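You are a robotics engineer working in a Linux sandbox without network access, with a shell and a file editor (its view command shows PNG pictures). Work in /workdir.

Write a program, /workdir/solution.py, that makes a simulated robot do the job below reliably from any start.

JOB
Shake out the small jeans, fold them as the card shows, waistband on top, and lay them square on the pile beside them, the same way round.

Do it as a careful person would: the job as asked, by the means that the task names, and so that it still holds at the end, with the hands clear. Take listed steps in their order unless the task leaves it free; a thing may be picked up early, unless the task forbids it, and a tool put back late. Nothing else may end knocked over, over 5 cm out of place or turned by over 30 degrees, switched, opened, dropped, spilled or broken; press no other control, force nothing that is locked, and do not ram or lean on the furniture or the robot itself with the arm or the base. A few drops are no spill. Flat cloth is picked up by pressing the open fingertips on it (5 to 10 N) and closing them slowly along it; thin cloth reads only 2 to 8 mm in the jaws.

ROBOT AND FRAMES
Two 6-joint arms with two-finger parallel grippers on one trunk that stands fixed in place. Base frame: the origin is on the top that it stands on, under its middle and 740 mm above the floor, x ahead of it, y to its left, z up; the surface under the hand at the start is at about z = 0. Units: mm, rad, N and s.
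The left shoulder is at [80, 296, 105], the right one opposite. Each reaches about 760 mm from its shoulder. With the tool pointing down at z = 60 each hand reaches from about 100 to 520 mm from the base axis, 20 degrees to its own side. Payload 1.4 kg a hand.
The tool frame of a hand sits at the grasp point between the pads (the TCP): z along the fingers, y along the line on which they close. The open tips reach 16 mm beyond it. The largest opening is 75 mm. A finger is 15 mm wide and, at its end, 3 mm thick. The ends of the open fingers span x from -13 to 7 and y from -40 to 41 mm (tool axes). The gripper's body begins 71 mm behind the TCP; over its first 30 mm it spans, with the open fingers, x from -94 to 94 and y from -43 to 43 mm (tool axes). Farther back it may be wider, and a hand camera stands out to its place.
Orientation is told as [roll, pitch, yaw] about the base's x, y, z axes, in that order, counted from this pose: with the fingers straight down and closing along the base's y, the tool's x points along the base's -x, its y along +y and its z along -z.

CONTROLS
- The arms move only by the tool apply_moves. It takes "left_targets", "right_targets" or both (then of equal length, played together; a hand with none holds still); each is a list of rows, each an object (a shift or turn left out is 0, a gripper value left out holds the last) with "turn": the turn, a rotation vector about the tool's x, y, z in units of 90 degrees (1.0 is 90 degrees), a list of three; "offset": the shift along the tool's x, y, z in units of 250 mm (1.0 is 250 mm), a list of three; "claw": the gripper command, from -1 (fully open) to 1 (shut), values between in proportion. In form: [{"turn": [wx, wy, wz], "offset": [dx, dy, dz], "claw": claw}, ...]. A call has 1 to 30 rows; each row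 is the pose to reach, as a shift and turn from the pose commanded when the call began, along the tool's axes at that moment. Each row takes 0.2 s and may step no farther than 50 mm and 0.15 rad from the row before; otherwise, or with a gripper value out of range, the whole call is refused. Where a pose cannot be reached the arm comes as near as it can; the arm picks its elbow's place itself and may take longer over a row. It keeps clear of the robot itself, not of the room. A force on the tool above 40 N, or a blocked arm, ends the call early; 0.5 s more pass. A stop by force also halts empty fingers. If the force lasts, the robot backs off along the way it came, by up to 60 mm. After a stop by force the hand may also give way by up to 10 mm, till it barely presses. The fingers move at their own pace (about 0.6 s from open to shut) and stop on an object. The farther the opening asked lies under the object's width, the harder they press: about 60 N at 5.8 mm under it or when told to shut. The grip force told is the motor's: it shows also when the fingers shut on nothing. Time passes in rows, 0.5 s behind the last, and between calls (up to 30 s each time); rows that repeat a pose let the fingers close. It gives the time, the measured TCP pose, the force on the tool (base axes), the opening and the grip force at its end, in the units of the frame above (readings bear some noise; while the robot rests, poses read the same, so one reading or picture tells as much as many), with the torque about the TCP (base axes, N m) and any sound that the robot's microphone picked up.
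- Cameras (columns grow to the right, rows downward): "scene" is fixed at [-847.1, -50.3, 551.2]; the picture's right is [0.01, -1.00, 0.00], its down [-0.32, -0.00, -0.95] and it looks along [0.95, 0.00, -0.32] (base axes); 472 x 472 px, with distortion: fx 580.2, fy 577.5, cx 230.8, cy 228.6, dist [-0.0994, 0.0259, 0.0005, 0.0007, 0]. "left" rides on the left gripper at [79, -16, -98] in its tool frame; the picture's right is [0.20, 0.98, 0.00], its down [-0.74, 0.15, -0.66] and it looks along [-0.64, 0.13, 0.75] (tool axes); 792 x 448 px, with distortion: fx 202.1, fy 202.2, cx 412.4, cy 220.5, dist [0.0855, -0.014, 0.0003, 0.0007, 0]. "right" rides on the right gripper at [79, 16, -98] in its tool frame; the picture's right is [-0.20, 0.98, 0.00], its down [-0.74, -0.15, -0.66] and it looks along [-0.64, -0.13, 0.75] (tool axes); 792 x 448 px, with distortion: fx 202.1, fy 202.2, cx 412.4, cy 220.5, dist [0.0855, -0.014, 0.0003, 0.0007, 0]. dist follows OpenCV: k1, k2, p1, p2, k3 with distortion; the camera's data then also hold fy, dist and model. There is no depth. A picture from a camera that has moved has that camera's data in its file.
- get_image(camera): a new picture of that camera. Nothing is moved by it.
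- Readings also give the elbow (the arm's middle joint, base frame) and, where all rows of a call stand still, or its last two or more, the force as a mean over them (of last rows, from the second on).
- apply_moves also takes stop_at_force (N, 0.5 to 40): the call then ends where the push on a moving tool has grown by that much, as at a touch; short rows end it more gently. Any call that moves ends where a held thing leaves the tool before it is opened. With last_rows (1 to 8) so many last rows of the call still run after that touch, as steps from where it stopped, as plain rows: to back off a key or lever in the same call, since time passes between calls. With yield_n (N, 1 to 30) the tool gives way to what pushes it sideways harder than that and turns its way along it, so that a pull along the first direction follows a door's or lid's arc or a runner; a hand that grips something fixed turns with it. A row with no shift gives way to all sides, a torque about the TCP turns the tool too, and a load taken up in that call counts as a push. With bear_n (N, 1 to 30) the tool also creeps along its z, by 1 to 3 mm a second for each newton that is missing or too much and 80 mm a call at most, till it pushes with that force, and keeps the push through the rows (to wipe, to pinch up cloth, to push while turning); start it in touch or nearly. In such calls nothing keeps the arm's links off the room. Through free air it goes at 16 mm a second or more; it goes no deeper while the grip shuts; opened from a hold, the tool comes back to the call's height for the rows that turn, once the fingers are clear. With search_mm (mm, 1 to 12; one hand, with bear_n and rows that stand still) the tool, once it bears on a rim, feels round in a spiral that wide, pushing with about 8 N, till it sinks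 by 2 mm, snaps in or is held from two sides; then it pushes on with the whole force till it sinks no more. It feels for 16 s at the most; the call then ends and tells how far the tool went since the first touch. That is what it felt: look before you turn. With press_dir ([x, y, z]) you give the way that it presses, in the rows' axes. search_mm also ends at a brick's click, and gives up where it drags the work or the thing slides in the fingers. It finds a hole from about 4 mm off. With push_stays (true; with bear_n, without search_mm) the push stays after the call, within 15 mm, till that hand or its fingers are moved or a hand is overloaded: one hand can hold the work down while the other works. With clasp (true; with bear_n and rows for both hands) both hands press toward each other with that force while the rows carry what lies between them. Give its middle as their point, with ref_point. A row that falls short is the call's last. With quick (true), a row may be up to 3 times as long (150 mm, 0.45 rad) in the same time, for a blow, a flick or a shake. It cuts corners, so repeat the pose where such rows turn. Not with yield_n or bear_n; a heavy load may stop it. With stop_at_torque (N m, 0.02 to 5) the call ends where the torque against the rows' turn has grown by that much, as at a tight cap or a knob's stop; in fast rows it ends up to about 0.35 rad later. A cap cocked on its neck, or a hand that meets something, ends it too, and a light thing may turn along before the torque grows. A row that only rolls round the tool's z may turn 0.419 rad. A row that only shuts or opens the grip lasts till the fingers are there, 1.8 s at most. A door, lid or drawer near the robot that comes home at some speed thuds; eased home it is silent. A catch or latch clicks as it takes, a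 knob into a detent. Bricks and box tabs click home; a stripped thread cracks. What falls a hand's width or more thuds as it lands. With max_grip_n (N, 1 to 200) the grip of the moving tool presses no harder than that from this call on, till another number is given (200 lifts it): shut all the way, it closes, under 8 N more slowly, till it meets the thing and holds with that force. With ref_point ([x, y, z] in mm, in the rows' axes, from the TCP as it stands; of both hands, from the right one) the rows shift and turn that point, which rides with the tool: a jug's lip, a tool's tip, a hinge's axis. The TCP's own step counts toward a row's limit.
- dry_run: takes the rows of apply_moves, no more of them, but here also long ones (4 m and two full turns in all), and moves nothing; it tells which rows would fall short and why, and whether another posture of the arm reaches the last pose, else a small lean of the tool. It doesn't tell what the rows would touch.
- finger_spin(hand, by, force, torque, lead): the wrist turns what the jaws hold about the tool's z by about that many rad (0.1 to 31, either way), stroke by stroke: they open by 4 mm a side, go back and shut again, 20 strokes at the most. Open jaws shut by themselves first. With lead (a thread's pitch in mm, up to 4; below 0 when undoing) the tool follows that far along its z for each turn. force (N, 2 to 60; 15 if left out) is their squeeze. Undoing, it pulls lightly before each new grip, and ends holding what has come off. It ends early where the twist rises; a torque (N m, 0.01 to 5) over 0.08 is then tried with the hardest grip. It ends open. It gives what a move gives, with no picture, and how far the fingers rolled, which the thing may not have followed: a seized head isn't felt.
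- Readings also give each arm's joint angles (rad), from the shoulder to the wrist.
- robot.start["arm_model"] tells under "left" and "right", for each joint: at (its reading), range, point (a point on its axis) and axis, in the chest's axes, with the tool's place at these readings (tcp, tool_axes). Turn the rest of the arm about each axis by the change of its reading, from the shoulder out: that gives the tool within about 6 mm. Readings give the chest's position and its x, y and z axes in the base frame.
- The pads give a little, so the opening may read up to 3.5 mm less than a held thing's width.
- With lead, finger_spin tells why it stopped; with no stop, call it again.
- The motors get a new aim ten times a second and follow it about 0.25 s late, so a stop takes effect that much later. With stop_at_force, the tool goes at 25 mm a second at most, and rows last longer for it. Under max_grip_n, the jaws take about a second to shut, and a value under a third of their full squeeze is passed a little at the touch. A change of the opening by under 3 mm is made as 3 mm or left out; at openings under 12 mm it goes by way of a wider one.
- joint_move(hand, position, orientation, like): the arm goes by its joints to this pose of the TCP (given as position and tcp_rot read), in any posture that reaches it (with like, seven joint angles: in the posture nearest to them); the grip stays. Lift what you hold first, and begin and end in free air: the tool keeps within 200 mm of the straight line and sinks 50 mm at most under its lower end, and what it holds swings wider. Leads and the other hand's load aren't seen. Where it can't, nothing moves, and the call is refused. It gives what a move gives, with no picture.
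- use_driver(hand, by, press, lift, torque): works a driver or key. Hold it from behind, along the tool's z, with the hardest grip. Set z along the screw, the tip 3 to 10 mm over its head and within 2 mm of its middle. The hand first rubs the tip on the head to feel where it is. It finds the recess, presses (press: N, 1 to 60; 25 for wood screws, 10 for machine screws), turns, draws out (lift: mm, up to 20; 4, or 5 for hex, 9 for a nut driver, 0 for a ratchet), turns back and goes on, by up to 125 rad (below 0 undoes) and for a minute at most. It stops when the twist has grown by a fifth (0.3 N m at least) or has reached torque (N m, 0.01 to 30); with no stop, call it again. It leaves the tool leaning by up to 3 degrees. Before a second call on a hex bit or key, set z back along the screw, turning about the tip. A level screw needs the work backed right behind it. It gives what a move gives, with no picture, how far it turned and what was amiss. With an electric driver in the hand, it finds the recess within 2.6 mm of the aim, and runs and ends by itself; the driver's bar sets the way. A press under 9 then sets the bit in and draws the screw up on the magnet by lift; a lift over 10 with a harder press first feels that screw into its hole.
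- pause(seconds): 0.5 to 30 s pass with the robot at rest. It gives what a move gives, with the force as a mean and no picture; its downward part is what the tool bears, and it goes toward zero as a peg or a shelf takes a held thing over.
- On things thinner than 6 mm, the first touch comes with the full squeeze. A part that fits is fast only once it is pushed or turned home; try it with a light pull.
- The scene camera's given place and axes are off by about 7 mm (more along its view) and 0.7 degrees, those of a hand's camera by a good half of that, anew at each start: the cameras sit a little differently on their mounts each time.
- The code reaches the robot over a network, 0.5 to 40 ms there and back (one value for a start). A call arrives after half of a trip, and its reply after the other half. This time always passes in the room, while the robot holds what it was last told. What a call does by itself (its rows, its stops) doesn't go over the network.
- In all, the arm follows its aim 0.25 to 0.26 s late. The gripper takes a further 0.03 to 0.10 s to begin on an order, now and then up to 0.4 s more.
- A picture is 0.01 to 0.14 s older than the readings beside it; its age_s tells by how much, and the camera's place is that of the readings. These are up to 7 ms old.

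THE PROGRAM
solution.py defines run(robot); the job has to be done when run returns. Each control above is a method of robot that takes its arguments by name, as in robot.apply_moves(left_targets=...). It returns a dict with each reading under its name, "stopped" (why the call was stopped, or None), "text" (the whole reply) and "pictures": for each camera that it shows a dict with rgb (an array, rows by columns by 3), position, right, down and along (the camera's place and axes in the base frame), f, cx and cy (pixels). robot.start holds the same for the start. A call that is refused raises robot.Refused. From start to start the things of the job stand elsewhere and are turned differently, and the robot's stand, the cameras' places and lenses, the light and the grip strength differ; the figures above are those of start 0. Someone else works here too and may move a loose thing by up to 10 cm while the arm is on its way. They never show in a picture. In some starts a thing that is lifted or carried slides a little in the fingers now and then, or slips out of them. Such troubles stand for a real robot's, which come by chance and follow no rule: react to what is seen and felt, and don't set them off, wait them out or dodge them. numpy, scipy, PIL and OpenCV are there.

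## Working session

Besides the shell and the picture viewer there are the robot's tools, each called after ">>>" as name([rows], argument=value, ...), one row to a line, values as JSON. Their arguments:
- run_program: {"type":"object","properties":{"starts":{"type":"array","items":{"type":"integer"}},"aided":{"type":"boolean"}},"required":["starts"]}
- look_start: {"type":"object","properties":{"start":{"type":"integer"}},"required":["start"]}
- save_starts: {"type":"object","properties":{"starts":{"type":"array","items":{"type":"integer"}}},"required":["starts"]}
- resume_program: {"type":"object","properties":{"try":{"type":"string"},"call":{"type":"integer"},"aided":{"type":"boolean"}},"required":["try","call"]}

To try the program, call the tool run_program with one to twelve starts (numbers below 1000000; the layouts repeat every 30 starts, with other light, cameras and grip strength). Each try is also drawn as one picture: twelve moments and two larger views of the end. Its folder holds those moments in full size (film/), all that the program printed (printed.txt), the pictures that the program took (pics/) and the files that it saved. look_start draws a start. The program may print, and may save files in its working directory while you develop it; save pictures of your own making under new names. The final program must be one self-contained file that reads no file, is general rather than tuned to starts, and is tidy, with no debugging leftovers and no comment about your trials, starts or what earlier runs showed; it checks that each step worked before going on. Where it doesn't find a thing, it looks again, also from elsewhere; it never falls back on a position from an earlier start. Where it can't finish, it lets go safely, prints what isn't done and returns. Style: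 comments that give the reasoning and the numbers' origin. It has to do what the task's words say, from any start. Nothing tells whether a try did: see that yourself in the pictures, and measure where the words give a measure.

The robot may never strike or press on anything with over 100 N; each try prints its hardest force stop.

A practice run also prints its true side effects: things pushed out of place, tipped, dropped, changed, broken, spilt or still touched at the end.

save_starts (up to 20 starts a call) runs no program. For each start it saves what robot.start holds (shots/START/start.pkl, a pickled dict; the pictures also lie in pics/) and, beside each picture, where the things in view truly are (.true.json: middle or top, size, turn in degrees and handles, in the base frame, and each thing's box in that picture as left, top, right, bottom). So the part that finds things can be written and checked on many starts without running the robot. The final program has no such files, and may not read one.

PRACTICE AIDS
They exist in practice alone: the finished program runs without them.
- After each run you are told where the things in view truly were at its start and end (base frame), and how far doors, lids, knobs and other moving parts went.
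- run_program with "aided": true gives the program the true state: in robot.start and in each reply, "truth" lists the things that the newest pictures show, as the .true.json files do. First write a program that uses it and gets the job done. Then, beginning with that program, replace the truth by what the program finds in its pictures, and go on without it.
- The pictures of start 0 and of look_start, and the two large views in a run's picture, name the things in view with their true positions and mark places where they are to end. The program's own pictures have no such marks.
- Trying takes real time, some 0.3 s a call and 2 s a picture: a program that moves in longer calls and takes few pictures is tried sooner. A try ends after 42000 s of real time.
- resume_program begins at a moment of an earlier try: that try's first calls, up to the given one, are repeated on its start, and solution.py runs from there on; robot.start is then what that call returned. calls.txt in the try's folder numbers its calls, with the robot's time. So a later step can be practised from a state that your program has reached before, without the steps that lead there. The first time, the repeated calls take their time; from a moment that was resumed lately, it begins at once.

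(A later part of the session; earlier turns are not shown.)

```bash
cd /workdir/dev; wc -l *.py; cat base.py plan.py arm.py
```

```text
  122 arm.py
  162 base.py
  143 base_v1.py
   94 cal.py
   12 crops.py
   65 dbg.py
   30 e1.py
   25 e2.py
   27 e3.py
   20 e4.py
   46 e5.py
   26 e6.py
   22 e7.py
   18 e8.py
   45 e9.py
   33 fake.py
   17 grid.py
   32 kin.py
   20 last.py
   11 mont.py
  153 plan.py
   59 reg.py
   31 reg2.py
   51 see.py
   20 tools.py
   29 vis.py
 1313 total
import numpy as np
import cv2
from scipy import ndimage
from scipy.linalg import block_diag
from scipy.optimize import least_squares, minimize
from scipy.spatial.transform import Rotation

# ------------------------------------------------------------------ the arms
# Lengths are read off robot.start["arm_model"] (mm). Joint angles are counted
# here from the posture "upper arm upright, tool straight down", with the same
# signs for both arms: turn, shoulder, elbow, wrist pitch, wrist side, roll.
SIDES = ("left", "right")
OTHER = {"left": "right", "right": "left"}
BASE = {"left": np.array([60.0, 300.0, 0.0]), "right": np.array([60.0, -300.0, 0.0])}
SHOULDER_OUT, SHOULDER_UP, UPPER_ARM, WRIST_DROP = 20.0, 105.0, 264.0, 74.0
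FOREARM = np.array([245.0, 0.0, 60.0])
WRIST_TO_TCP = np.array([44.0, 0.0, 166.3])
# The joints' ranges, less 0.06 rad, and less what would stretch the elbow or bring two wrist axes into line.
Q_LOW = np.array([-2.5, -1.47, -1.0, -3.04, -1.3, -2.0])
Q_HIGH = np.array([2.5, 2.0, 1.42, -0.09, 1.3, 2.0])
TOOL_DOWN = np.diag([-1.0, 1.0, -1.0])
UP = np.array([0.0, 0.0, 1.0])
TIP = 16.0          # the fingertips lie this far beyond the TCP
FULL_OPEN = 75.0
# What the motors' readings miss: an angle for each joint and a shift of the whole arm. calibrate() fills these in.
BIAS = {side: np.zeros(6) for side in SIDES}
SHIFT = {side: np.zeros(3) for side in SIDES}


def turn_about(axis, angle):
    """Rotation matrices about a base axis (0, 1, 2) for an array of angles."""
    angle = np.asarray(angle, float)
    i, j = (axis + 1) % 3, (axis + 2) % 3
    R = np.zeros(angle.shape + (3, 3))
    R[..., axis, axis] = 1.0
    R[..., i, i] = R[..., j, j] = np.cos(angle)
    R[..., j, i] = np.sin(angle)
    R[..., i, j] = -R[..., j, i]
    return R


def rpy(roll, pitch, yaw):
    return turn_about(2, yaw) @ turn_about(1, pitch) @ turn_about(0, roll) @ TOOL_DOWN


def rotvec(R):
    return Rotation.from_matrix(R).as_rotvec()


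def rotmat(v):
    return Rotation.from_rotvec(v).as_matrix()


def unit(v):
    v = np.asarray(v, float)
    return v / (np.linalg.norm(v, axis=-1, keepdims=True) + 1e-12)


def heading(angle):
    return np.array([np.cos(angle), np.sin(angle)])


def bearing(v):
    return float(np.arctan2(v[1], v[0]))


def left_of(v):
    return np.array([-v[1], v[0]])


def wrap(angle):
    return (angle + np.pi) % (2 * np.pi) - np.pi


def at_height(xy, z):
    return np.array([xy[0], xy[1], z], float)


def joints_of(side, read):
    s = 1.0 if side == "right" else -1.0
    return np.array([s * read[0], read[1], read[3] - np.pi / 2, read[4] - np.pi / 2,
                     s * (read[5] - np.pi / 2), s * read[6]])


def chain(side, q):
    """Shoulder, elbow, knuckle and wrist points, the wrist link's axes, and the tool's pose."""
    q = np.asarray(q, float) + BIAS[side]
    Ra = turn_about(2, q[..., 0])
    shoulder = BASE[side] + SHIFT[side] + Ra @ np.array([SHOULDER_OUT, 0, SHOULDER_UP])
    elbow = shoulder + Ra @ turn_about(1, q[..., 1]) @ (UPPER_ARM * UP)
    knuckle = elbow + Ra @ turn_about(1, q[..., 1] + q[..., 2]) @ FOREARM
    Rw = Ra @ turn_about(1, q[..., 1] + q[..., 2] + q[..., 3])
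    wrist = knuckle - Rw @ (WRIST_DROP * UP)
    R = Rw @ turn_about(0, -q[..., 4]) @ turn_about(2, -q[..., 5]) @ TOOL_DOWN
    return shoulder, elbow, knuckle, wrist, Rw, wrist + R @ WRIST_TO_TCP, R


def fk(side, q):
    return chain(side, q)[5:]


def as_read(side, q):
    """The tool's pose as the robot itself reckons it."""
    p, R = fk(side, q - BIAS[side])
    return p - SHIFT[side], R


def tip_of(side, q):
    p, R = fk(side, q)
    return p + TIP * R[..., 2]


def reach(side, tip, wrist):
    """Joint angles that put the fingertips at a place, given the hand's pitch and its two other wrist angles."""
    wrist = wrist + wrist_angles(BIAS[side])
    Rw = turn_about(1, wrist[..., 0])
    R = Rw @ turn_about(0, -wrist[..., 1]) @ turn_about(2, -wrist[..., 2]) @ TOOL_DOWN
    hand = R @ (WRIST_TO_TCP + TIP * UP) - Rw @ (WRIST_DROP * UP)
    t = np.asarray(tip, float) - BASE[side] - SHIFT[side]
    ahead = np.sqrt(np.maximum(t[..., 0] ** 2 + t[..., 1] ** 2 - hand[..., 1] ** 2, 1.0))
    turn = np.arctan2(t[..., 1], t[..., 0]) - np.arctan2(hand[..., 1], ahead)
    r, z = ahead - hand[..., 0] - SHOULDER_OUT, t[..., 2] - hand[..., 2] - SHOULDER_UP
    fore, d = np.linalg.norm(FOREARM), np.hypot(r, z)
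    shoulder = np.arctan2(r, z) - np.arccos(np.clip((UPPER_ARM ** 2 + d ** 2 - fore ** 2) / (2 * UPPER_ARM * d), -1, 1))
    elbow = (np.pi / 2 + np.arctan2(FOREARM[2], FOREARM[0])
             - np.arccos(np.clip((UPPER_ARM ** 2 + fore ** 2 - d ** 2) / (2 * UPPER_ARM * fore), -1, 1)))
    return np.stack([turn, shoulder, elbow, wrist[..., 0] - shoulder - elbow, wrist[..., 1], wrist[..., 2]], -1) - BIAS[side]


def wrist_angles(q):
    return np.stack([q[..., 1] + q[..., 2] + q[..., 3], q[..., 4], q[..., 5]], -1)


def facing(closing, tilt=0.0):
    """The tool's turn when it closes along this bearing, with the fingers tilted from straight down towards it."""
    return rpy(tilt, 0.0, np.asarray(closing) - np.pi / 2)


def camera_pose(side, p, R):
    """Place and axes (rows: right, down, along) of a hand's camera, from the mounts' nominal figures."""
    s = 1.0 if side == "right" else -1.0
    axes = np.array([[-0.202 * s, 0.979, 0.0], [-0.738, -0.152 * s, -0.657], [-0.644, -0.133 * s, 0.754]])
    return p + R @ np.array([79.0, 16.0 * s, -98.0]), axes @ np.swapaxes(R, -1, -2)


def arm_balls(side, q, opening=FULL_OPEN):
    """The arm as balls (centres, radii): 0-3 fingers, 4-12 the rest of the hand, then wrist and links."""
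    shoulder, elbow, knuckle, wrist, Rw, p, R = chain(side, q)
    h, s = opening / 2, 1.0 if side == "right" else -1.0
    hand = np.array([[-3, h + 2, 10, 6], [-3, -h - 2, 10, 6], [-10, h + 7, -25, 15], [-10, -h - 7, -25, 15],
                     [-18, h + 11, -62, 20], [-18, -h - 11, -62, 20], [-68, h + 11, -66, 17], [-68, -h - 11, -66, 17],
                     [-44, 30, -88, 34], [-44, -30, -88, 34], [-44, 0, -130, 33],
                     [88, 16 * s, -104, 22], [30, 10 * s, -115, 14]], float)
    balls = [p[..., None, :] + hand[:, :3] @ np.swapaxes(R, -1, -2)]
    links = [wrist, wrist + Rw @ np.array([52.0, 0, 0]), knuckle]
    q = np.asarray(q, float)
    heel = elbow + turn_about(2, q[..., 0]) @ turn_about(1, q[..., 1] + q[..., 2]) @ (FOREARM * UP)
    links += [knuckle + (heel - knuckle) * k for k in (0.25, 0.5, 0.75, 1.0)]
    links += [elbow + (shoulder - elbow) * k for k in (0.0, 0.25, 0.5, 0.75, 1.0)]
    links.append(BASE[side] + 40 * UP + 0 * shoulder)
    radii = np.r_[hand[:, 3], 36, 40, 42, 32, 32, 34, 42, 48, 38, 33, 33, 44, 40]
    return np.concatenate(balls + [np.stack(links, -2)], -2), radii


# ------------------------------------------------------------------ keeping clear
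MAST_FOOT = 52.0                                # radius of the foot of the robot's mast, at the origin
MAST_AXIS = unit([-0.36, 0.0, 1.0])             # the mast leans back
TO_WALL, WALL = heading(np.pi / 4), 480.0
CARD_HALF, CARD_DEPTH, CARD_TOP, CARD_LEAN = 210.0, 193.0, 265.0, np.radians(22.5)


class Room:
    """What the arms must keep off: table, mast, card (with the wall behind it) and pile."""

    def __init__(self):
        self.card = None        # middle of the card's front foot, and the direction along it
        self.pile = None        # middle, direction towards the waistbands, half length, half width, top

    def card_gap(self, p):
        foot, along = self.card
        a, n, z = (p[..., :2] - foot) @ along, (p[..., :2] - foot) @ left_of(along), p[..., 2]
        c, s = np.cos(CARD_LEAN), np.sin(CARD_LEAN)
        face = np.maximum(np.maximum(z * s - n * c, z * s + (n - CARD_DEPTH - 30) * c), z - CARD_TOP)
        return np.hypot(np.maximum(face, 0), np.maximum(abs(a) - CARD_HALF, 0))

    def pile_gap(self, p):
        middle, along, length, width, top = self.pile
        d = p[..., :2] - middle
        out = np.stack([abs(d @ along) - length, abs(d @ left_of(along)) - width, p[..., 2] - top], -1)
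        return np.linalg.norm(np.maximum(out, 0), axis=-1)

    def clearance(self, side, q, opening=FULL_OPEN, other=None, floor=0.0, touching=True):
        """Least gap (mm) round the arm. With touching, the fingers may meet the table and the pile."""
        balls, radii = arm_balls(side, q, opening)
        free = slice(4 if touching else 0, 16)
        gaps = [(balls[..., free, 2] - radii[free] - floor).min(-1)]
        if self.card is not None:
            gaps.append((self.card_gap(balls) - radii).min(-1) - 8.0)   # its place is known less well
        gaps.append((WALL - balls[..., :2] @ TO_WALL - radii).min(-1))
        if self.pile is not None:
            gaps.append((self.pile_gap(balls[..., free, :]) - radii[free]).min(-1))
        up = np.maximum(balls @ MAST_AXIS - 40.0, 0)
        girth = np.where(balls[..., 2] < 90 + radii, MAST_FOOT, 28.0)
        gaps.append((np.linalg.norm(balls - up[..., None] * MAST_AXIS - 40 * UP, axis=-1) - girth - radii).min(-1))
        own = np.linalg.norm(balls[..., :13, None, :] - balls[..., None, 20:, :], axis=-1)
        gaps.append((own - radii[:13, None] - radii[20:]).min((-1, -2)))
        own = np.linalg.norm(balls[..., 11:12, :] - balls[..., 16:19, :], axis=-1)
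        gaps.append((own - radii[11] - radii[16:19]).min(-1))
        # With the wrist near the axis of the arm's base, a small step of the tool would swing the whole arm.
        out = np.stack([np.cos(q[..., 0]), np.sin(q[..., 0])], -1)
        gaps.append(((balls[..., 13, :2] - BASE[side][:2]) * out).sum(-1) - 75.0)
        if other is not None:
            far = np.linalg.norm(balls[..., :20, None, :] - other[0][..., None, :, :], axis=-1)
            gaps.append((far - radii[:20, None] - other[1]).min((-1, -2)) - 8.0)
        return np.min(gaps, 0)


WRIST_GRID = np.stack(np.meshgrid(np.arange(-2.6, 0.9, 0.22), np.linspace(-1.25, 1.25, 11), np.linspace(-1.95, 1.95, 17),
                                  indexing="ij"), -1)
HALF_TURN = np.diag([-1.0, -1.0, 1.0])      # the jaws grip the same when rolled by half a turn


def steer(room, side, tips, turns, weights=1.0, slack=3.0, start=None, others=None, opening=12.0):
    """Joint angles that take the fingertips along a path, and how badly they do it.

    The wrist often can't give the turns that are wanted, so weights say how much
    each of the tool's three axes matters at each point, and slack how many mm
    the fingertips may stray. Dynamic programming over a grid of wrist angles
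    finds the best way roughly; least squares then make it smooth and exact.
    """
    tips, n = np.asarray(tips, float), len(tips)
    turns, weights = np.broadcast_to(turns, (n, 3, 3)), np.broadcast_to(weights, (n, 3))
    slack = np.broadcast_to(slack, n)

    def misfit(q, i, most=np.inf):
        p, R = fk(side, q)
        other = None if others is None else (np.broadcast_to(others[0], (n,) + others[0].shape[-2:])[i], others[1])
        gap = room.clearance(side, q, opening, other)
        askew = (R - turns[i]) * np.sqrt(np.minimum(weights[i], most))[..., None, :]
        return np.concatenate([(p + TIP * R[..., 2] - tips[i]) / slack[i][..., None], askew.reshape(q.shape[:-1] + (9,)),
                               np.stack([np.maximum(25 - gap, 0) / 30, np.maximum(7 - gap, 0) / 1.5], -1)], -1)

    total = 0.0 if start is None else 4 * ((WRIST_GRID - wrist_angles(start)) ** 2).sum(-1)
    back = []
    for i in range(n):
        steps = []
        for axis in range(3 if i else 0):
            moves = np.stack([ndimage.shift(total, np.eye(3)[axis] * d, order=0, cval=1e9) + 0.2 * d * d
                              for d in (-2, -1, 0, 1, 2)])
            steps.append(moves.argmin(0) - 2)
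            total = moves.min(0)
        back.append(steps)
        q = reach(side, tips[i], WRIST_GRID)
        beyond = np.maximum(np.maximum(Q_LOW - q, q - Q_HIGH), 0).sum(-1)
        near = beyond < 0.4
        cost = 400.0 + 400 * beyond
        cost[near] = np.minimum((misfit(q[near], i, 12.0)[:, 3:] ** 2).sum(-1), 300) + 100 * beyond[near]
        total = total + cost
    cell = list(np.unravel_index(total.argmin(), total.shape))
    wrist = []
    for steps in back[::-1]:
        wrist.append(WRIST_GRID[tuple(cell)])
        for axis in range(len(steps) - 1, -1, -1):
            cell[axis] -= steps[axis][tuple(cell)]
    rough = np.clip(reach(side, tips, np.array(wrist[::-1])), Q_LOW + 1e-3, Q_HIGH - 1e-3)

    every = np.arange(n)
    links = 1.5 * np.kron(np.eye(n) - np.eye(n, k=-1), np.eye(6))[6 * (start is None):]
    anchor = np.zeros(len(links))
    if start is not None:
        anchor[:6] = 1.5 * start

    def jacobian(x):
        r = misfit(x.reshape(n, 6) + 1e-4 * np.eye(7, 6)[:, None], every)
        return np.vstack([block_diag(*np.moveaxis((r[:6] - r[6]) / 1e-4, 0, -1)), links])

    fit = least_squares(lambda x: np.r_[misfit(x.reshape(n, 6), every).ravel(), links @ x - anchor], rough.ravel(),
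                        jacobian, bounds=(np.tile(Q_LOW, n), np.tile(Q_HIGH, n)), max_nfev=25, ftol=3e-3)
    return fit.x.reshape(n, 6), 2 * fit.cost


def polyline(corners, step=35.0):
    """Points about a step apart along straight pieces."""
    corners = np.asarray(corners, float)
    points = [corners[:1]]
    for a, b in zip(corners, corners[1:]):
        n = max(1, int(round(np.linalg.norm((b - a)[:3]) / step)))
        points.append(a + (b - a) * np.arange(1, n + 1)[:, None] / n)
    return np.concatenate(points)


def free_way(room, side, start, goal, other, floor):
    """Joint angles of via points that join two postures in free air, or None."""
    def gap(q):
        return room.clearance(side, q, FULL_OPEN, other, floor, touching=False)

    def free(a, b):
        # 14 mm all round; where an end of the way has less, the arm must draw away from there.
        k = np.linspace(0, 1, 20)[:, None]
        q = a[..., None, :] * (1 - k) + b[..., None, :] * k
        need = np.min([gap(end) - 0.5 + 25 * abs(q - end).max(-1) for end in (start, goal)], 0)
        return (gap(q) > np.minimum(need, 14.0)).all(-1)

    if free(start, goal):
        return [goal]
    rng = np.random.default_rng(0)
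    for spread in (0.25, 0.4, 0.6, 0.9):
        via = start + (goal - start) * rng.random((200, 1)) + rng.normal(0, spread, (200, 6))
        via = np.clip(via, Q_LOW, Q_HIGH)
        via = via[free(start, via)]
        via = via[free(via, goal)]
        if len(via):
            length = abs(via - start).max(1) + abs(via - goal).max(1) + 0.2 * abs(via - (start + goal) / 2).sum(1)
            return [via[length.argmin()], goal]
    return None


# ------------------------------------------------------------------ moving
# The joints' stiffness in N mm per rad, to work out how far beyond the table
# an aim must lie for a given push.
STIFFNESS = np.array([80e3, 80e3, 80e3, 10e3, 10e3, 10e3])
ROW_MM, ROW_RAD = 49.0, 0.147       # just under the longest row allowed


class Trouble(Exception):
    """A step went wrong in a way that calls for a new look at the jeans."""


def row_sizes(side, q, mm=ROW_MM, rad=ROW_RAD):
    """How many rows each step of a joint path is worth."""
    p, R = as_read(side, q)
    return np.maximum(np.linalg.norm(np.diff(p, axis=0), axis=1) / mm,
                      np.linalg.norm(rotvec(np.swapaxes(R[:-1], 1, 2) @ R[1:]), axis=1) / rad)


def paced(paths, mm=45.0):
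    """Joint paths (side: postures, equally many) cut anew into even rows; each path's first posture is left out."""
    n = len(next(iter(paths.values())))
    where = np.linspace(0, n - 1, 20 * (n - 1) + 1)
    fine = {s: np.stack([np.interp(where, np.arange(n), c) for c in np.transpose(q)], -1) for s, q in paths.items()}
    length = np.r_[0, np.max([row_sizes(s, q, mm, 0.138) for s, q in fine.items()], 0).cumsum()]
    marks = np.linspace(0, length[-1], max(int(np.ceil(length[-1])), 1) + 1)[1:]
    return {s: list(np.stack([np.interp(marks, length, c) for c in q.T], -1)) for s, q in fine.items()}


class Rig:
    """The two arms. They are commanded by joint angles, so that every row is within reach."""

    def __init__(self, robot):
        self.robot, self.room = robot, Room()
        self.last = robot.start
        self.aim = {s: self.joints(s) for s in SIDES}
        self.sent = {s: self.pose(s) for s in SIDES}        # the pose that the next rows count from
        self.opening = {s: FULL_OPEN for s in SIDES}
        self.mount = np.zeros(6)                            # how the right camera sits off its told place: mm, rad

    def pose(self, side):
        return np.array(self.last[side + "_position"], float), rpy(*self.last[side + "_tcp_rot"])

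    def tip(self, side):
        return tip_of(side, self.joints(side))

    def joints(self, side):
        return joints_of(side, self.last[side + "_joint angles"])

    def balls(self, side):
        return arm_balls(side, self.joints(side), self.width(side))

    def width(self, side):
        return float(self.last[side + "_gripper_width"])

    def force(self, side):
        return np.array(self.last[side + "_force"], float)

    def play(self, paths, quick=False, **options):
        """Run paths (side: list of postures, or of (posture, opening)) together; steps too long are split."""
        rows = {s: [np.r_[self.aim[s], self.opening[s]]] for s in paths}
        for i in range(max(len(path) for path in paths.values())):
            ends = {}
            for s, path in paths.items():
                goal = path[min(i, len(path) - 1)]
                goal = np.r_[goal] if isinstance(goal, tuple) else np.r_[goal, rows[s][-1][6]]
                ends[s] = np.r_[rows[s][-1][:6], goal[6]], goal
            size = max(row_sizes(s, np.linspace(a[:6], b[:6], 9)).max() * 8 for s, (a, b) in ends.items())
            for s, (a, b) in ends.items():
                rows[s] += list(np.linspace(a, b, max(int(np.ceil(size / (3 if quick else 1))), 1) + 1)[1:])
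        if quick:
            options["quick"] = True
        for i in range(1, len(rows[s]), 30):
            for s in paths:
                p0, R0 = self.sent[s]
                options[s + "_targets"] = [
                    {"offset": (R0.T @ (p - p0) / 250.0).tolist(), "turn": (rotvec(R0.T @ R) / (np.pi / 2)).tolist(),
                     "claw": float(np.clip(1 - 2 * row[6] / FULL_OPEN, -1, 1))}
                    for row in rows[s][i:i + 30] for p, R in [as_read(s, row[:6])]]
            self.last = self.robot.apply_moves(**options)
            note(self, "move")
            fault = self.last["stopped"] or ("out of reach" in self.last["text"] and "a pose was out of reach")
            for s in paths:
                row = rows[s][i:i + 30][-1]
                self.aim[s], self.opening[s] = self.joints(s) if fault else row[:6], row[6]
                self.sent[s] = self.pose(s) if fault else as_read(s, row[:6])
            if fault:
                raise Trouble(fault)

    def follow(self, paths, mm=45.0):
        self.play(paced({s: np.vstack([self.aim[s], q]) for s, q in paths.items()}, mm))

    def way_to(self, side, goal, floor=85.0, opening=FULL_OPEN):
        """Rows of a free way to a posture, with the fingers over floor (the heap is 75 mm high)."""
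        via = free_way(self.room, side, self.aim[side], np.asarray(goal, float), self.balls(OTHER[side]), floor)
        if via is None:
            raise Trouble("no free way for the %s arm" % side)
        return [(q, opening) for q in paced({side: np.vstack([self.aim[side]] + via)})[side]]

    def go(self, side, goal, **how):
        self.play({side: self.way_to(side, goal, **how)})

    def steer(self, side, tips, turns, *how, free=False, **more):
        """A joint path from the present aim or, with free, from anywhere and with the jaws either way round."""
        more.setdefault("others", self.balls(OTHER[side]))
        if not free:
            return steer(self.room, side, tips, turns, *how, start=self.aim[side], **more)
        return min((steer(self.room, side, tips, turns @ flip, *how, **more) for flip in (np.eye(3), HALF_TURN)),
                   key=lambda way: way[1])

    def picture(self, camera):
        reply = self.robot.get_image(camera=camera)
        note(self, "picture", reply)
        pic = dict(reply["pictures"][camera], joints=self.joints("right"))
        return moved(pic, camera_error(pic["joints"], 0.0, 0.0, self.mount)) if camera == "right" else pic


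def pressed(side, q, force):
    """The aim at which a hand that rests in this posture pushes with this force (base axes)."""
    jacobian = (tip_of(side, q + 1e-4 * np.eye(6)) - tip_of(side, q)) / 1e-4
    return np.clip(q + jacobian @ force / STIFFNESS, Q_LOW - 0.04, Q_HIGH + 0.04)
```

```bash
cd /workdir/dev; cat vis.py see.py cal.py dbg.py
```

```text
# ---------------------------------------------------------------- camera geometry
def axes_of(pic):
    return np.array([pic["right"], pic["down"], pic["along"]], float)


def project(pic, points):
    c = (np.asarray(points, float) - pic["position"]) @ axes_of(pic).T
    depth = c[..., 2]
    x, y = c[..., 0] / np.maximum(depth, 1e-6), c[..., 1] / np.maximum(depth, 1e-6)
    k1, k2, p1, p2, k3 = pic["dist"]
    r2 = x * x + y * y
    g = 1 + r2 * (k1 + r2 * (k2 + r2 * k3))
    u = pic["f"] * (x * g + 2 * p1 * x * y + p2 * (r2 + 2 * x * x)) + pic["cx"]
    v = pic["fy"] * (y * g + p1 * (r2 + 2 * y * y) + 2 * p2 * x * y) + pic["cy"]
    bad = (depth < 1) | (r2 > 4.4)
    return np.stack([np.where(bad, -1e4, u), np.where(bad, -1e4, v)], -1)


def rays(pic, pixels):
    K = np.array([[pic["f"], 0, pic["cx"]], [0, pic["fy"], pic["cy"]], [0, 0, 1]])
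    n = cv2.undistortPointsIter(np.asarray(pixels, float).reshape(-1, 1, 2), K, np.array(pic["dist"], float),
                                None, None, (cv2.TERM_CRITERIA_COUNT, 20, 0)).reshape(-1, 2)
    return np.c_[n, np.ones(len(n))] @ axes_of(pic)


def on_plane(pic, pixels, z):
    d = rays(pic, pixels)
    return pic["position"] + d * ((z - pic["position"][2]) / d[:, 2])[:, None]

# What the hand hides of the right camera's picture with the jaws nearly shut (pixels).
HAND_OUTLINE = np.array([(390, 196), (430, 180), (508, 280), (526, 330), (562, 328), (562, 448), (284, 448), (284, 360),
                         (330, 328), (334, 293)])


class Chart:
    """The work area seen from above, at 2 mm a cell: rows run along x, columns along y."""
    CELL, LOW, HIGH = 2.0, np.array([-60.0, -760.0]), np.array([760.0, 300.0])
    POINTS = np.stack(np.meshgrid(np.arange(LOW[0], HIGH[0], CELL), np.arange(LOW[1], HIGH[1], CELL), indexing="ij"), -1)

    def __init__(self, pic, z=6.0):
        rgb = cv2.GaussianBlur(pic["rgb"].astype(np.float32), (0, 0), 0.6)
        free = np.ones(rgb.shape[:2], np.uint8)
        cv2.fillPoly(free, [HAND_OUTLINE], 0)
        free[[0, 1, -2, -1]] = free[:, [0, 1, -2, -1]] = 0
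        uv = project(pic, np.dstack([self.POINTS, np.full(self.POINTS.shape[:2], z)])).astype(np.float32)
        self.rgb = cv2.remap(rgb, uv, None, cv2.INTER_LINEAR)
        self.seen = cv2.remap(free, uv, None, cv2.INTER_NEAREST) > 0
        self.seen &= np.linalg.norm(self.POINTS - pic["position"][:2], axis=-1) < 2.0 * pic["position"][2]
        blue = np.log((self.rgb[..., 2] + 8) / (self.rgb[..., 0] + 8))
        light = self.rgb.sum(-1)
        self.blue = blue - np.median(blue[self.seen & (light > np.percentile(light[self.seen], 70))])
        self.denim = self.seen & (ndimage.gaussian_filter(self.blue, 0.7) > 0.14)

    def at(self, layer, points):
        cells = (np.asarray(points) - self.LOW) / self.CELL
        return ndimage.map_coordinates(layer.astype(np.float32), np.moveaxis(cells, -1, 0), order=1)


HEM = 104.0


def find_hem(chart, near, out, within=60.0, turn=0.7):
    """Middle of a leg's end, the way it points, and how well it fits."""
    sign = np.where(chart.seen, np.where(chart.denim, 1.0, -1.0), 0.0)
    side = np.arange(-54, 6, 6.0)
    across = np.arange(-HEM / 2 + 4, HEM / 2 - 3, 6.0)
    rim = np.r_[np.c_[0 * across, across], np.c_[side[:-1], HEM / 2 - side[:-1] * 0.02], np.c_[side[:-1], -HEM / 2 + side[:-1] * 0.02]]
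    normal = np.r_[np.tile([1, 0], (len(across), 1)), np.tile([0, 1], (len(side) - 1, 1)), np.tile([0, -1], (len(side) - 1, 1))]
    probes = np.concatenate([rim + d * normal for d in (-9, -3, 3, 9)])
    want = np.repeat([1, 1, -1, -1], len(rim))
    centre, angle = np.asarray(near, float), out
    for step, reach_mm, reach_rad in ((5.0, within, turn), (1.0, 5.0, 0.1)):
        grid = np.arange(-reach_mm, reach_mm + 0.1, step)
        places = centre + np.stack(np.meshgrid(grid, grid), -1).reshape(-1, 2)
        angles = angle + np.arange(-reach_rad, reach_rad + 0.01, step / 50)
        fit = np.array([(chart.at(sign, places[:, None] + probes @ turn_about(2, a)[:2, :2].T) * want).mean(-1) for a in angles])
        i, j = np.unravel_index(fit.argmax(), fit.shape)
        centre, angle = places[j], angles[i]
    return centre, angle, fit.max()


# ------------------------------------------------------------------ calibration
# The hand lies degrees from where it is read, which is centimetres in a picture
# from 40 cm. The table's mottling must look the same from every posture; that
# gives the joints' hidden angles, and with them the true camera and fingertips.
def moved(pic, error):
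    """The picture with its camera shifted (mm) and turned (rad), both in base axes."""
    right, down, along = axes_of(pic) @ rotmat(error[3:]).T
    return dict(pic, position=pic["position"] + error[:3], right=right, down=down, along=along)


def camera_error(q, bias, shift, mount):
    """How the right camera lies off its told pose, with a further bias and shift on top of those known."""
    p0, R0 = as_read("right", q)
    p1, R1 = fk("right", q + bias)
    off = camera_pose("right", p1 + shift + R1 @ mount[:3], R1)[0] - camera_pose("right", p0, R0)[0]
    return np.r_[off, rotvec(R1 @ rotmat(mount[3:]) @ R0.T)]


def grain(chart):
    """The mottling of the bare table, and where it shows."""
    light = np.log(chart.rgb.sum(-1) + 20)
    bare = (chart.seen & (ndimage.gaussian_filter(light, 1) > np.percentile(light[chart.seen], 75) - 0.42)
            & (abs(ndimage.gaussian_filter(chart.blue, 1.5)) < 0.07))
    bare = cv2.erode(bare.astype(np.float32), np.ones((9, 9)))
    fine, broad = (cv2.GaussianBlur(light * bare, (0, 0), s) / (cv2.GaussianBlur(bare, (0, 0), s) + 1e-4) for s in (1.2, 4))
    spots = (fine - broad) * bare
    return np.clip(spots / (np.sqrt((spots ** 2).sum() / (bare.sum() + 1)) + 1e-6), -3, 3).astype(np.float32), bare


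def same_spots(a, b, search, half=20):
    """Pairs of places where two charts show the same patch of table."""
    pairs, wide = [], half + search
    for i in range(wide, a[0].shape[0] - wide, half):
        for j in range(wide, a[0].shape[1] - wide, half):
            patch = np.s_[i - half:i + half + 1, j - half:j + half + 1]
            if min(a[1][patch].mean(), b[1][patch].mean()) < 0.5:
                continue
            fit = cv2.matchTemplate(b[0][i - wide:i + wide + 1, j - wide:j + wide + 1], a[0][patch], cv2.TM_CCORR_NORMED)
            r, c = np.unravel_index(fit.argmax(), fit.shape)
            if fit[r, c] > 0.35 and 0 < r < 2 * search and 0 < c < 2 * search:
                peak = [(v[0] - v[2]) / (2 * (v[0] + v[2]) - 4 * v[1] - 1e-9) for v in (fit[r - 1:r + 2, c], fit[r, c - 1:c + 2])]
                pairs.append([Chart.POINTS[i, j], Chart.POINTS[i, j] + Chart.CELL * (np.array([r, c]) - search + peak)])
    return np.reshape(pairs, (-1, 2, 2))


def calibrate(rig, pics):
    """Find the right arm's bias from pictures taken before any was known; returns them corrected, or None."""
    home = pics[0]["joints"]
    spread = np.r_[1e-4, 0.008, 0.008, 0.05, 0.05, 0.05, 4.0, [2.0] * 3, [0.005] * 3]     # as the robot's data tell

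    def model(x):
        # The fingertips are read nearly right where the arm starts, which ties the chart to the base.
        x = x * spread
        return x[:6], fk("right", home)[0] - fk("right", home + x[:6])[0] + x[6] * UP, x[7:]

    def corrected(x):
        return [moved(p, camera_error(p["joints"], *model(x))) for p in pics]

    def gaps(x):
        now = corrected(x)
        return np.concatenate([hit(now[i], a) - hit(now[j], b) for i, j, a, b in links])

    def hit(pic, sight):
        d = sight @ axes_of(pic)
        return (pic["position"] - d * pic["position"][2] / d[:, 2:])[:, :2]

    def misfit(x, scale):
        g = gaps(x) / scale
        size = np.linalg.norm(g, axis=1, keepdims=True) + 1e-9
        return np.r_[0.5 * (g / size * np.sqrt(np.log1p(size ** 2))).ravel(), x]

    x = np.zeros(len(spread))
    for search, scales in ((32, (12.0, 4.0)), (10, (2.5,)), (5, (1.5,))):
        now = corrected(x)
        grains = [grain(Chart(p, 0.0)) for p in now]
        links = []
        for i in range(len(now)):
            for j in range(i):
                pairs = same_spots(grains[i], grains[j], search)
                sights = [(np.c_[pairs[:, k], np.zeros(len(pairs))] - p["position"]) @ axes_of(p).T for k, p in enumerate((now[i], now[j]))]
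                links.append((i, j, *sights))
        if sum(len(link[2]) for link in links) < 25:
            return None
        for scale in scales:
            x = least_squares(misfit, x, args=(scale,), max_nfev=30).x
    size = np.linalg.norm(gaps(x), axis=1)
    log('calibration', len(size), np.median(size).round(2), np.degrees(model(x)[0]).round(1), model(x)[1].round(1), (model(x)[2] * ([1] * 3 + [57.3] * 3)).round(1))
    if np.median(size) > 4.0:
        return None
    now = corrected(x)
    BIAS["right"], SHIFT["right"], rig.mount = model(x)
    return now

import time, os, pickle
T0=time.time()
LOG=open('log.txt','w')
def log(*a):
    print(*a, file=LOG, flush=True)
CALLS=[0]
def note(rig, tag, reply=None):
    CALLS[0]+=1
    if reply is not None:
        rig.truth=reply.get('truth') or getattr(rig,'truth',None)
        cam=list(reply['pictures'])[0]
        t=[t for t in reply.get('truth') or [] if t['name']=='small jeans']
        log(CALLS[0],'pic',cam,*([{k:t[0][k] for k in ('top_z','own_corners','neck','lies_open')}] if t else []))
        return
    L = rig.last
    log(CALLS[0], tag, 't', L['t'], 'wall', round(time.time()-T0), *[f"| {s[0]} tip {np.round(rig.tip(s)).astype(int).tolist()} F {np.round(rig.force(s),1).tolist()} w {rig.width(s)}" for s in SIDES], L['stopped'] or '', *[l for l in L['text'].split('\n') if 'reach' in l or 'sound' in l or 'heard' in l])
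def variant():
    return int(os.getcwd().split('start')[-1].split('_')[0])//30
def true_room(rig):
    for t in rig.robot.start.get('truth') or []:
        if 'card' in t['name']:
            a=heading(np.radians(t['yaw'])); rig.room.card=(np.array(t['centre'][:2])-96.5*left_of(a),a)
        if 'folded' in t['name'] and t['centre'][2]>60:
            rig.room.pile=(np.array(t['centre'][:2]),heading(np.radians(t['yaw']+90)),123,98,77)
def jeans_truth(rig):
    return [t for t in (getattr(rig,'truth',None) or rig.robot.start['truth']) if t['name']=='small jeans'][0]
D=np.radians
VIEWS=dict(mid=[-0.44,-0.35,-0.04,-0.22,-0.44,1.58],right=[-0.65,-0.23,0.29,-0.75,-0.6,1.42],lane=[-0.79,-0.65,0.47,-0.11,-0.54,1.71],pile=[-0.67,0.48,-0.82,-0.52,-0.63,1.45])
PARK_LEFT=np.array([-0.3,-0.25,-0.6,-1.75,0,0])
def look(rig,name):
    rig.go('right',VIEWS[name],opening=14.); return rig.picture('right')
def heap_frame(rig):
    """maps layout-0 heap coordinates to this start's"""
    t=[t for t in rig.robot.start['truth'] if t['name']=='small jeans'][0]
    a0,b0=np.array([241.,-387]),np.array([279.,-27]); a,b=np.array(t['own_corners'][0][:2]),np.array(t['neck'][:2])
    th=bearing(b-a)-bearing(b0-a0); Rz=turn_about(2,th)[:2,:2]
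    return (lambda p: b+Rz@(np.array(p[:2])-b0)), th
def shifted(side,q,d): return np.clip(reach(side,tip_of(side,q)+d,wrist_angles(q)),Q_LOW,Q_HIGH)
def shake(rig, side, d=(0,0,-70), n=3):
    q=rig.aim[side]; low=shifted(side,q,np.array(d))
    rig.play({side:[low,low,q,q]*n+[q,q]},quick=True)
def report(side,q,tips,cost):
    log('plan cost',round(cost,1),'tip err',np.linalg.norm(tip_of(side,q)-tips,axis=1).round().astype(int).tolist())
def pinch(rig, side, q, opening=75., force=7.):
    """q[0] contact, q[1], q[2] above it"""
    rig.go(side,q[2],opening=opening,floor=70)
    P=pressed(side,q[0],-force*UP)
    rig.play({side:[q[1],shifted(side,q[0],10*UP),q[0],P,P]+[(P,w) for w in np.linspace(opening,0,7)[1:]]+[P]})
    log('HELD',rig.width(side))
def let_go(rig, side, q, w=40):
    rig.play({side:[(rig.aim[side],w)]*3+list(q)})
def route(rig, side, knots, step=45.):
    """knots: rows of x,y,z,closing az,tilt,wx,wy,wz,slack; returns joint path and index of each knot"""
    knots=np.array(knots,float); pts=polyline(knots,step); idx=[int(np.abs(pts-k).sum(1).argmin()) for k in knots]
    q,c=rig.steer(side,pts[:,:3],facing(pts[:,3],pts[:,4]),pts[:,5:8],pts[:,8],free=True); report(side,q,pts[:,:3],c)
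    R=fk(side,q)[1]; log(' z axes',[R[i][:,2].round(2).tolist() for i in idx]); log(' x az',[int(np.degrees(bearing(R[i][:,0]))) for i in idx])
    return q,idx
def K(xy,z,az,tilt=0.,w=(4,.3,.3),slack=5.):
    return [xy[0],xy[1],z,az,D(tilt),*np.broadcast_to(w,3),slack]
def start_knots(g,z,az,tilt=0.):
    return [K(g,z,az,tilt,30,1),K(g,z+40,az,tilt,20,1),K(g,z+85,az,tilt,(4,1,1),4)]
def near(a,b): return b+wrap(a-b)
def waist_truth(rig):
    t=jeans_truth(rig); return [np.array(c[:2]) for c in t['own_corners'][2:]+[t['neck']]]
```

```bash
cd /workdir/dev; cat e9.py fake.py grid.py tools.py mk.sh crops.py mont.py; cat ../shots/0/pics/000_right.true.json 2>/dev/null | head -60; ls ../shots/0 ../shots/0/pics ../runs/011_start8 ../runs/011_start8/*/ | head -80
```

```text
side='right'
def swing(rig,H,th,h,over):
    root,g=H([135,-115]),H([317,-105]); a0=th+D(12); a1=th+D(-30); d=heading(a1); e=root+d*195
    q,i=route(rig,side,start_knots(g,6,a0+np.pi/2)+[K(g,h,a0+np.pi/2),K(e+d*over,h,a1+np.pi/2),K(e+d*over,100,a1+np.pi/2),K(e,18,a1+np.pi/2,0,10,2),K(e,60,a1+np.pi/2),K(e,110,a1+np.pi/2)])
    pinch(rig,side,q); rig.follow({side:q[:i[-3]+1]},40); let_go(rig,side,q[i[-3]+1:],60)
    return e+d*105,a1
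def move_hem(rig,a,aa,b,ab):
    ab=near(ab,aa); da,db=heading(aa),heading(ab); g,e=a-10*da,b-10*db
    q,i=route(rig,side,start_knots(g,3,aa+np.pi)[:2]+[K(g-20*da,85,aa+np.pi,10),K(e-35*db,85,ab+np.pi,30,(10,1,1)),K(e-8*db,45,ab+np.pi,35,(20,2,2),2),K(e,14,ab+np.pi,35,(30,3,3),1),K(e+25*db,45,ab+np.pi,35),K(e+35*db,100,ab+np.pi,35)])
    pinch(rig,side,q,50.); rig.follow({side:q[:i[-3]+1]},35); let_go(rig,side,q[i[-3]+1:],30)
def hang_fold(rig,a,aa,W,al):
    al=near(al,aa); d=heading(al); g=a-10*heading(aa); c=al+np.pi; P=lambda s:W+s*d; loose=(.6,.1,.2); firm=(8,.1,.2)
    q,i=route(rig,side,start_knots(g,4,aa+np.pi)+[K((g+W)/2,430,c,40,loose,15),K(P(-20),655,c,70,firm,6),K(P(50),610,c,70,firm,6),K(P(510),150,c,30,firm,4),
        K(P(470),135,c,0,firm,3),K(P(340),30,c,-35,(20,2,2),2),K(P(315),65,c,-35),K(P(305),120,c,-35)],55)
    pinch(rig,side,q,55.); rig.follow({side:q[:i[4]+1]}); rig.picture('scene'); shake(rig,side); rig.picture('scene'); rig.picture('left')
    rig.follow({side:q[i[4]:i[-3]+1]},35); let_go(rig,side,q[i[-3]+1:],35)
def fold_waist(rig,al):
    t=jeans_truth(rig); c1,c2,neck=waist_truth(rig); hem=np.mean(t['own_corners'][:2],0)[:2]; d=heading(al); m=((c1+c2)/2+neck)/2
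    sh=(hem-m)@d; sf=(sh+622)/2; log('hem at',sh,'fold at',sf)
    g=m+10*d; e=m+(sf-12)*d; P=lambda k:g+(e-g)*k
    q,i=route(rig,side,start_knots(g,4,al)[:2]+[K(P(.1),90,al,10),K(P(.3),170,al,10),K(P(.55),205,al,-15),K(P(.8),140,al,-40),K(e,45,al,-40,(20,2,2),2),K(e+25*d,80,al,-40),K(e+35*d,130,al,-40)])
    pinch(rig,side,q,55.); rig.follow({side:q[:i[-3]+1]},35); let_go(rig,side,q[i[-3]+1:],35)
    return m+sf*d
def carry(rig,edge,al,tilt):
    d=heading(al); g=edge-14*d; m,v=rig.room.pile[:2]; c0=al+np.pi; c1=near(bearing(-v),c0+1.8); firm=(10,.1,.2)
    q,i=route(rig,side,start_knots(g,4+37*np.sin(D(tilt)),c0,tilt)+[K(g-90*d,290,c0,20),K(m-v*110,350,c1,20,firm),K(m-v*80,300,c1,20,firm),K(m+v*110,115,c1,20,(20,1,1),3),K(m+v*135,150,c1,10),K(m+v*135,200,c1,10)])
    pinch(rig,side,q,75.,9); rig.follow({side:q[:i[3]+1]}); rig.picture('scene'); rig.picture('left'); rig.follow({side:q[i[3]:i[-3]+1]},35); rig.picture('right'); let_go(rig,side,q[i[-3]+1:],50)
def run(robot):
    rig = Rig(robot); true_room(rig); V=variant()%12
    rig.go('left', PARK_LEFT)
    H,th=heap_frame(rig)
    b,ab=swing(rig,H,th,[130,210][V%2],[40,75][V//2%2]); pic=look(rig,'right'); ch=Chart(pic)
    if V>=8:
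        look(rig,'mid'); c1,c2,neck=waist_truth(rig); w=unit(neck-c1); n=left_of(w); g=(neck-w*15 if V%2 else (c1+neck)/2)+n*10; az=bearing(n)
        T,E=np.array([335,-395.]),np.array([140,60.]); c=near(bearing(T-E),az); f=-1 if V>=10 else 1; c=near(c+(f<0)*np.pi,az); firm=(6,.1,.2)
        q,i=route(rig,side,start_knots(g,4,az)+[K((g+T)/2,430,(az+c)/2,0,(.5,.1,.2),15),K(T,655,c,f*60,firm,6),K(E,130,c,f*40,firm),K(E,190,c,f*40)],55)
        pinch(rig,side,q,50.); rig.follow({side:q[:i[4]+1]}); shake(rig,side); rig.picture('scene'); rig.follow({side:q[i[4]:i[5]+1]},40); let_go(rig,side,q[i[5]+1:])
        look(rig,'mid'); return
    b,ab,fb=find_hem(ch,b,ab); a,aa,fa=find_hem(ch,H([288,-368]),th+D(-68),30,.2); log('hem a',a,aa,fa,'hem b',b,ab,fb)
    if V>=4: a,aa,b,ab=b,ab,a,aa
    move_hem(rig,b,ab,a,aa); ch=Chart(look(rig,'right')); a,aa,fa=find_hem(ch,a,aa,30,.3); log('both',a,aa,fa)
    al=D(-64); hang_fold(rig,a,aa,np.array([140,50.]),al); look(rig,'mid')
    edge=fold_waist(rig,al); look(rig,'mid')
    carry(rig,edge,al,[0,15][V%2]); look(rig,'pile')
# kinematic stand-in for the robot: checks that the program runs, no cloth
import sys,os,pickle,json,runpy,time,numpy as np
st=int(sys.argv[1]); d=f'/workdir/tmp/fake_start{st}'; os.makedirs(d,exist_ok=True); os.chdir(d)
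G=runpy.run_path('/workdir/solution.py')
OLD=runpy.run_path('/workdir/dev/base_v1.py')
class Fake:
    class Refused(Exception): pass
    def __init__(s):
        s.start=pickle.load(open(f'/workdir/shots/{st%30}/start.pkl','rb')); T={}
        for c in('scene','left','right'):
            for t in json.load(open(f'/workdir/shots/{st%30}/pics/000_{c}.true.json'))['things']: T[t['name'],t['centre'][2]]=t
        s.start['truth']=list(T.values()); s.s=dict(s.start)
    def apply_moves(s,quick=False,**k):
        s.s=dict(s.s); txt=''
        for side in('left','right'):
            rows=k.get(side+'_targets')
            if not rows: continue
            p0=np.array(s.s[side+'_position']); R0=G['rpy'](*s.s[side+'_tcp_rot'])
            pp,RR=p0,R0; assert len(rows)<=30
            for i,r in enumerate(rows):
                p=p0+R0@np.array(r['offset'])*250; R=R0@G['rotmat'](np.array(r['turn'])*np.pi/2); q,m=OLD['ik'](side,p,R)
                if m<-0.02: txt+=f' reach {side} {i} {m:.2f}'
                k3=3 if quick else 1
                assert np.linalg.norm(p-pp)<=50*k3 and np.linalg.norm(G['rotvec'](RR.T@R))<=.15*k3,(i,np.linalg.norm(p-pp),np.linalg.norm(G['rotvec'](RR.T@R)))
                pp,RR=p,R
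            g=1 if side=='right' else -1
            s.s[side+'_position']=p; s.s[side+'_tcp_rot']=G['Rotation'].from_matrix(R@G['TOOL_DOWN']).as_euler('xyz')
            s.s[side+'_joint angles']=[g*q[0],q[1],0,q[2]+np.pi/2,q[3]+np.pi/2,g*q[4]+np.pi/2,g*q[5]]; s.s[side+'_gripper_width']=max(8,round(37.5*(1-r['claw'])))
            n=len(rows)
        s.s['t']=round(s.s['t']+n*.2+.5,1); s.s['text']=txt; return s.s
    def get_image(s,camera): return {'pictures':{camera:s.start['pictures'][camera]},'truth':s.start['truth']}
    def pause(s,seconds): return s.s
G['run'](Fake())
# grid.py RUN "k1,k2,.." starts... : plan views (rows=starts, cols=k-th right picture) with truth marks. env O,S,B (box x0,x1,y0,y1),K,Z
exec(open('/workdir/dev/tools.py').read())
run=sys.argv[1]; ks=list(map(int,sys.argv[2].split(','))); S=float(os.environ.get('S',.55)); b=list(map(int,os.environ.get('B','40,520,-520,140').split(','))); X,Y=b[:2],b[2:]
rows=[]
for s in sys.argv[3:]:
    d=glob.glob(f'/workdir/runs/{run}_*start{s}')[0]; fs=[f for f in sorted(glob.glob(d+'/pics/*right.png')) if '/000_' not in f]; L=[l for l in open(d+'/log.txt') if 'pic right' in l]; r=[]
    for k in ks:
        if not -len(fs)<=k<len(fs): r.append(np.zeros((len(np.arange(X[1],X[0],-1/S)),len(np.arange(Y[1],Y[0],-1/S)),3),np.uint8)); continue
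        im=plan(load(fs[k]),z=float(os.environ.get('Z',10)),x=X,y=Y,s=S,grid=0); l=L[k]
        if '{' in l:
            t=eval(l[l.index('{'):])
            for q,c in zip(t['own_corners']+[t['neck']],[(0,255,0),(255,255,0),(0,0,255),(255,0,255),(0,255,255)]): mark(im,q,X,Y,S,c)
        cv2.putText(im,f'{s}:{k}',(5,16),0,.5,(0,0,255),2); r.append(im)
    rows.append(np.hstack(r))
K=int(os.environ.get('K',1))
while len(rows)%K: rows.append(rows[0]*0)
cv2.imwrite('/workdir/tmp/'+os.environ.get('O','a')+'.png',np.vstack([np.hstack(rows[i:i+K]) for i in range(0,len(rows),K)]))
import sys,json,pickle,glob,os
exec(open('/workdir/dev/base.py').read()); exec(open('/workdir/dev/vis.py').read())
np.set_printoptions(precision=2,suppress=True,linewidth=170)
def load(f):
    d=json.load(open(f[:-4]+'.json')); d={k:(np.array(v) if isinstance(v,list) else v) for k,v in d.items()}
    d['rgb']=cv2.imread(f)[:,:,::-1].copy(); return d
def plan(pic,z=0,x=(-250,750),y=(-750,450),s=1.0,grid=100):
    X,Y=np.meshgrid(np.arange(x[1],x[0],-1/s),np.arange(y[1],y[0],-1/s),indexing='ij')
    uv=project(pic,np.stack([X,Y,np.full_like(X,z)],-1)).astype(np.float32)
    im=cv2.remap(pic['rgb'][:,:,::-1],uv[...,0],uv[...,1],cv2.INTER_CUBIC)
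    if grid:
        o=im.copy()
        for gx in range(-1000,1000,grid):
            r=int((x[1]-gx)*s); cv2.line(o,(0,r),(9999,r),(0,255,255),1); cv2.putText(im,str(gx),(2,r-2),0,.4,(0,0,255)); cv2.putText(o,str(gx),(2,r-2),0,.4,(0,0,255))
            c=int((y[1]-gx)*s); cv2.line(o,(c,0),(c,9999),(0,255,255),1); cv2.putText(im,str(gx),(c+2,12),0,.4,(0,0,255)); cv2.putText(o,str(gx),(c+2,12),0,.4,(0,0,255))
        im=cv2.addWeighted(im,.7,o,.3,0)
    return im
def mark(im,p,x=(-250,750),y=(-750,450),s=1.0,col=(0,0,255),txt=None):
    q=(int((y[1]-p[1])*s),int((x[1]-p[0])*s)); cv2.circle(im,q,3,col,-1)
    if txt: cv2.putText(im,txt,q,0,.45,col)
#!/bin/bash
# usage: mk.sh part1 part2 ... -> solution.py
cd /workdir/dev; cat "$@" > ../solution.py; python3 -m py_compile ../solution.py
# crops.py RUN cam "i,j,k" x0,y0,x1,y1 scale starts... : rows = starts, columns = pictures
import sys,glob,cv2,numpy as np,os
run,cam,idx,box,sc=sys.argv[1:6]; x0,y0,x1,y1=map(int,box.split(',')); sc=float(sc); rows=[]
for s in sys.argv[6:]:
    fs=sorted(glob.glob(f'/workdir/runs/{run}_start{s}/pics/*_{cam}.png'))[1:]; r=[]
    for i in map(int,idx.split(',')):
        im=cv2.imread(fs[i])[y0:y1,x0:x1] if -len(fs)<=i<len(fs) else np.zeros((y1-y0,x1-x0,3),np.uint8)
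        im=cv2.resize(im,None,fx=sc,fy=sc,interpolation=cv2.INTER_AREA if sc<1 else cv2.INTER_CUBIC); cv2.putText(im,f'{s}:{i}',(3,14),0,.5,(0,0,255),1); r.append(im)
    rows.append(np.hstack(r))
k=int(os.environ.get('K',1))
while len(rows)%k: rows.append(rows[0]*0)
cv2.imwrite('/workdir/tmp/'+os.environ.get('O','a')+'.png',np.vstack([np.hstack(rows[i:i+k]) for i in range(0,len(rows),k)]))
import sys,cv2,numpy as np
# mont.py out cols scale files...
out,cols,sc=sys.argv[1],int(sys.argv[2]),float(sys.argv[3])
ims=[]
for f in sys.argv[4:]:
    im=cv2.imread(f); im=cv2.resize(im,None,fx=sc,fy=sc,interpolation=cv2.INTER_AREA if sc<1 else cv2.INTER_CUBIC)
    cv2.putText(im,f.split('/')[-1][:-4],(4,16),0,0.5,(0,0,255),1); ims.append(im)
H=max(i.shape[0] for i in ims); W=max(i.shape[1] for i in ims)
ims=[cv2.copyMakeBorder(i,0,H-i.shape[0],0,W-i.shape[1],0) for i in ims]
while len(ims)%cols: ims.append(np.zeros_like(ims[0]))
cv2.imwrite(out,np.vstack([np.hstack(ims[r:r+cols]) for r in range(0,len(ims),cols)]))
{"time_s": 0.0, "things": [{"name": "small jeans", "centre": [211.0, -97.0, 19.0], "corners": [[54.0, -6.0, 20.0], [241.0, -387.0, 9.0], [337.0, -345.0, 9.0], [260.0, 21.0, 30.0]], "top_z": 74.0, "own_corners": [[241.0, -387.0, 9.0], [308.0, -116.0, 5.0], [297.0, -121.0, 8.0], [198.0, -57.0, 2.0]], "lies_open": 0.39, "neck": [279.0, -27.0, 3.0], "box": [248, -20, 724, 92]}, {"name": "folded small jeans", "centre": [459.0, -445.0, 64.0], "size": [186.0, 241.0, 26.0], "yaw": -45.0, "tilt": 0, "foot_top_z": [52.0, 77.0], "box": [131, 131, 416, 304]}, {"name": "folded small jeans", "centre": [449.0, -448.0, 39.0], "size": [186.0, 241.0, 26.0], "yaw": -44.0, "tilt": 0, "foot_top_z": [24.0, 53.0], "box": [153, 117, 411, 226]}, {"name": "folded small jeans", "centre": [460.0,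 -445.0, 13.0], "size": [186.0, 241.0, 26.0], "yaw": -46.0, "tilt": 0, "foot_top_z": [-1.0, 27.0], "box": [198, 117, 412, 216]}, {"name": "jeans folding card", "centre": [509.0, -61.0, 133.0], "size": [420.0, 193.0, 265.0], "yaw": -51.0, "tilt": 0, "foot_top_z": [0.0, 265.0], "box": [443, -13, 828, 455]}]}../runs/011_start8:
calls.txt
film
film.png
log.txt
pics
printed.txt
solution.py

../runs/011_start8/film/:
00_0s.png
01_5s.png
02_23s.png
03_31s.png
04_44s.png
05_60s.png
06_69s.png
07_75s.png
08_79s.png
09_86s.png
10_100s.png
11_103s.png

../runs/011_start8/pics/:
000_left.json
000_left.png
000_right.json
000_right.png
000_scene.json
000_scene.png
010_right.json
010_right.png
019_right.json
019_right.png
026_scene.json
026_scene.png
028_scene.json
028_scene.png
029_left.json
029_left.png
036_right.json
036_right.png

../shots/0:
pics
start.pkl

../shots/0/pics:
000_left.json
000_left.png
000_left.true.json
000_right.json
000_right.png
000_right.true.json
000_scene.json
000_scene.png
000_scene.true.json
```

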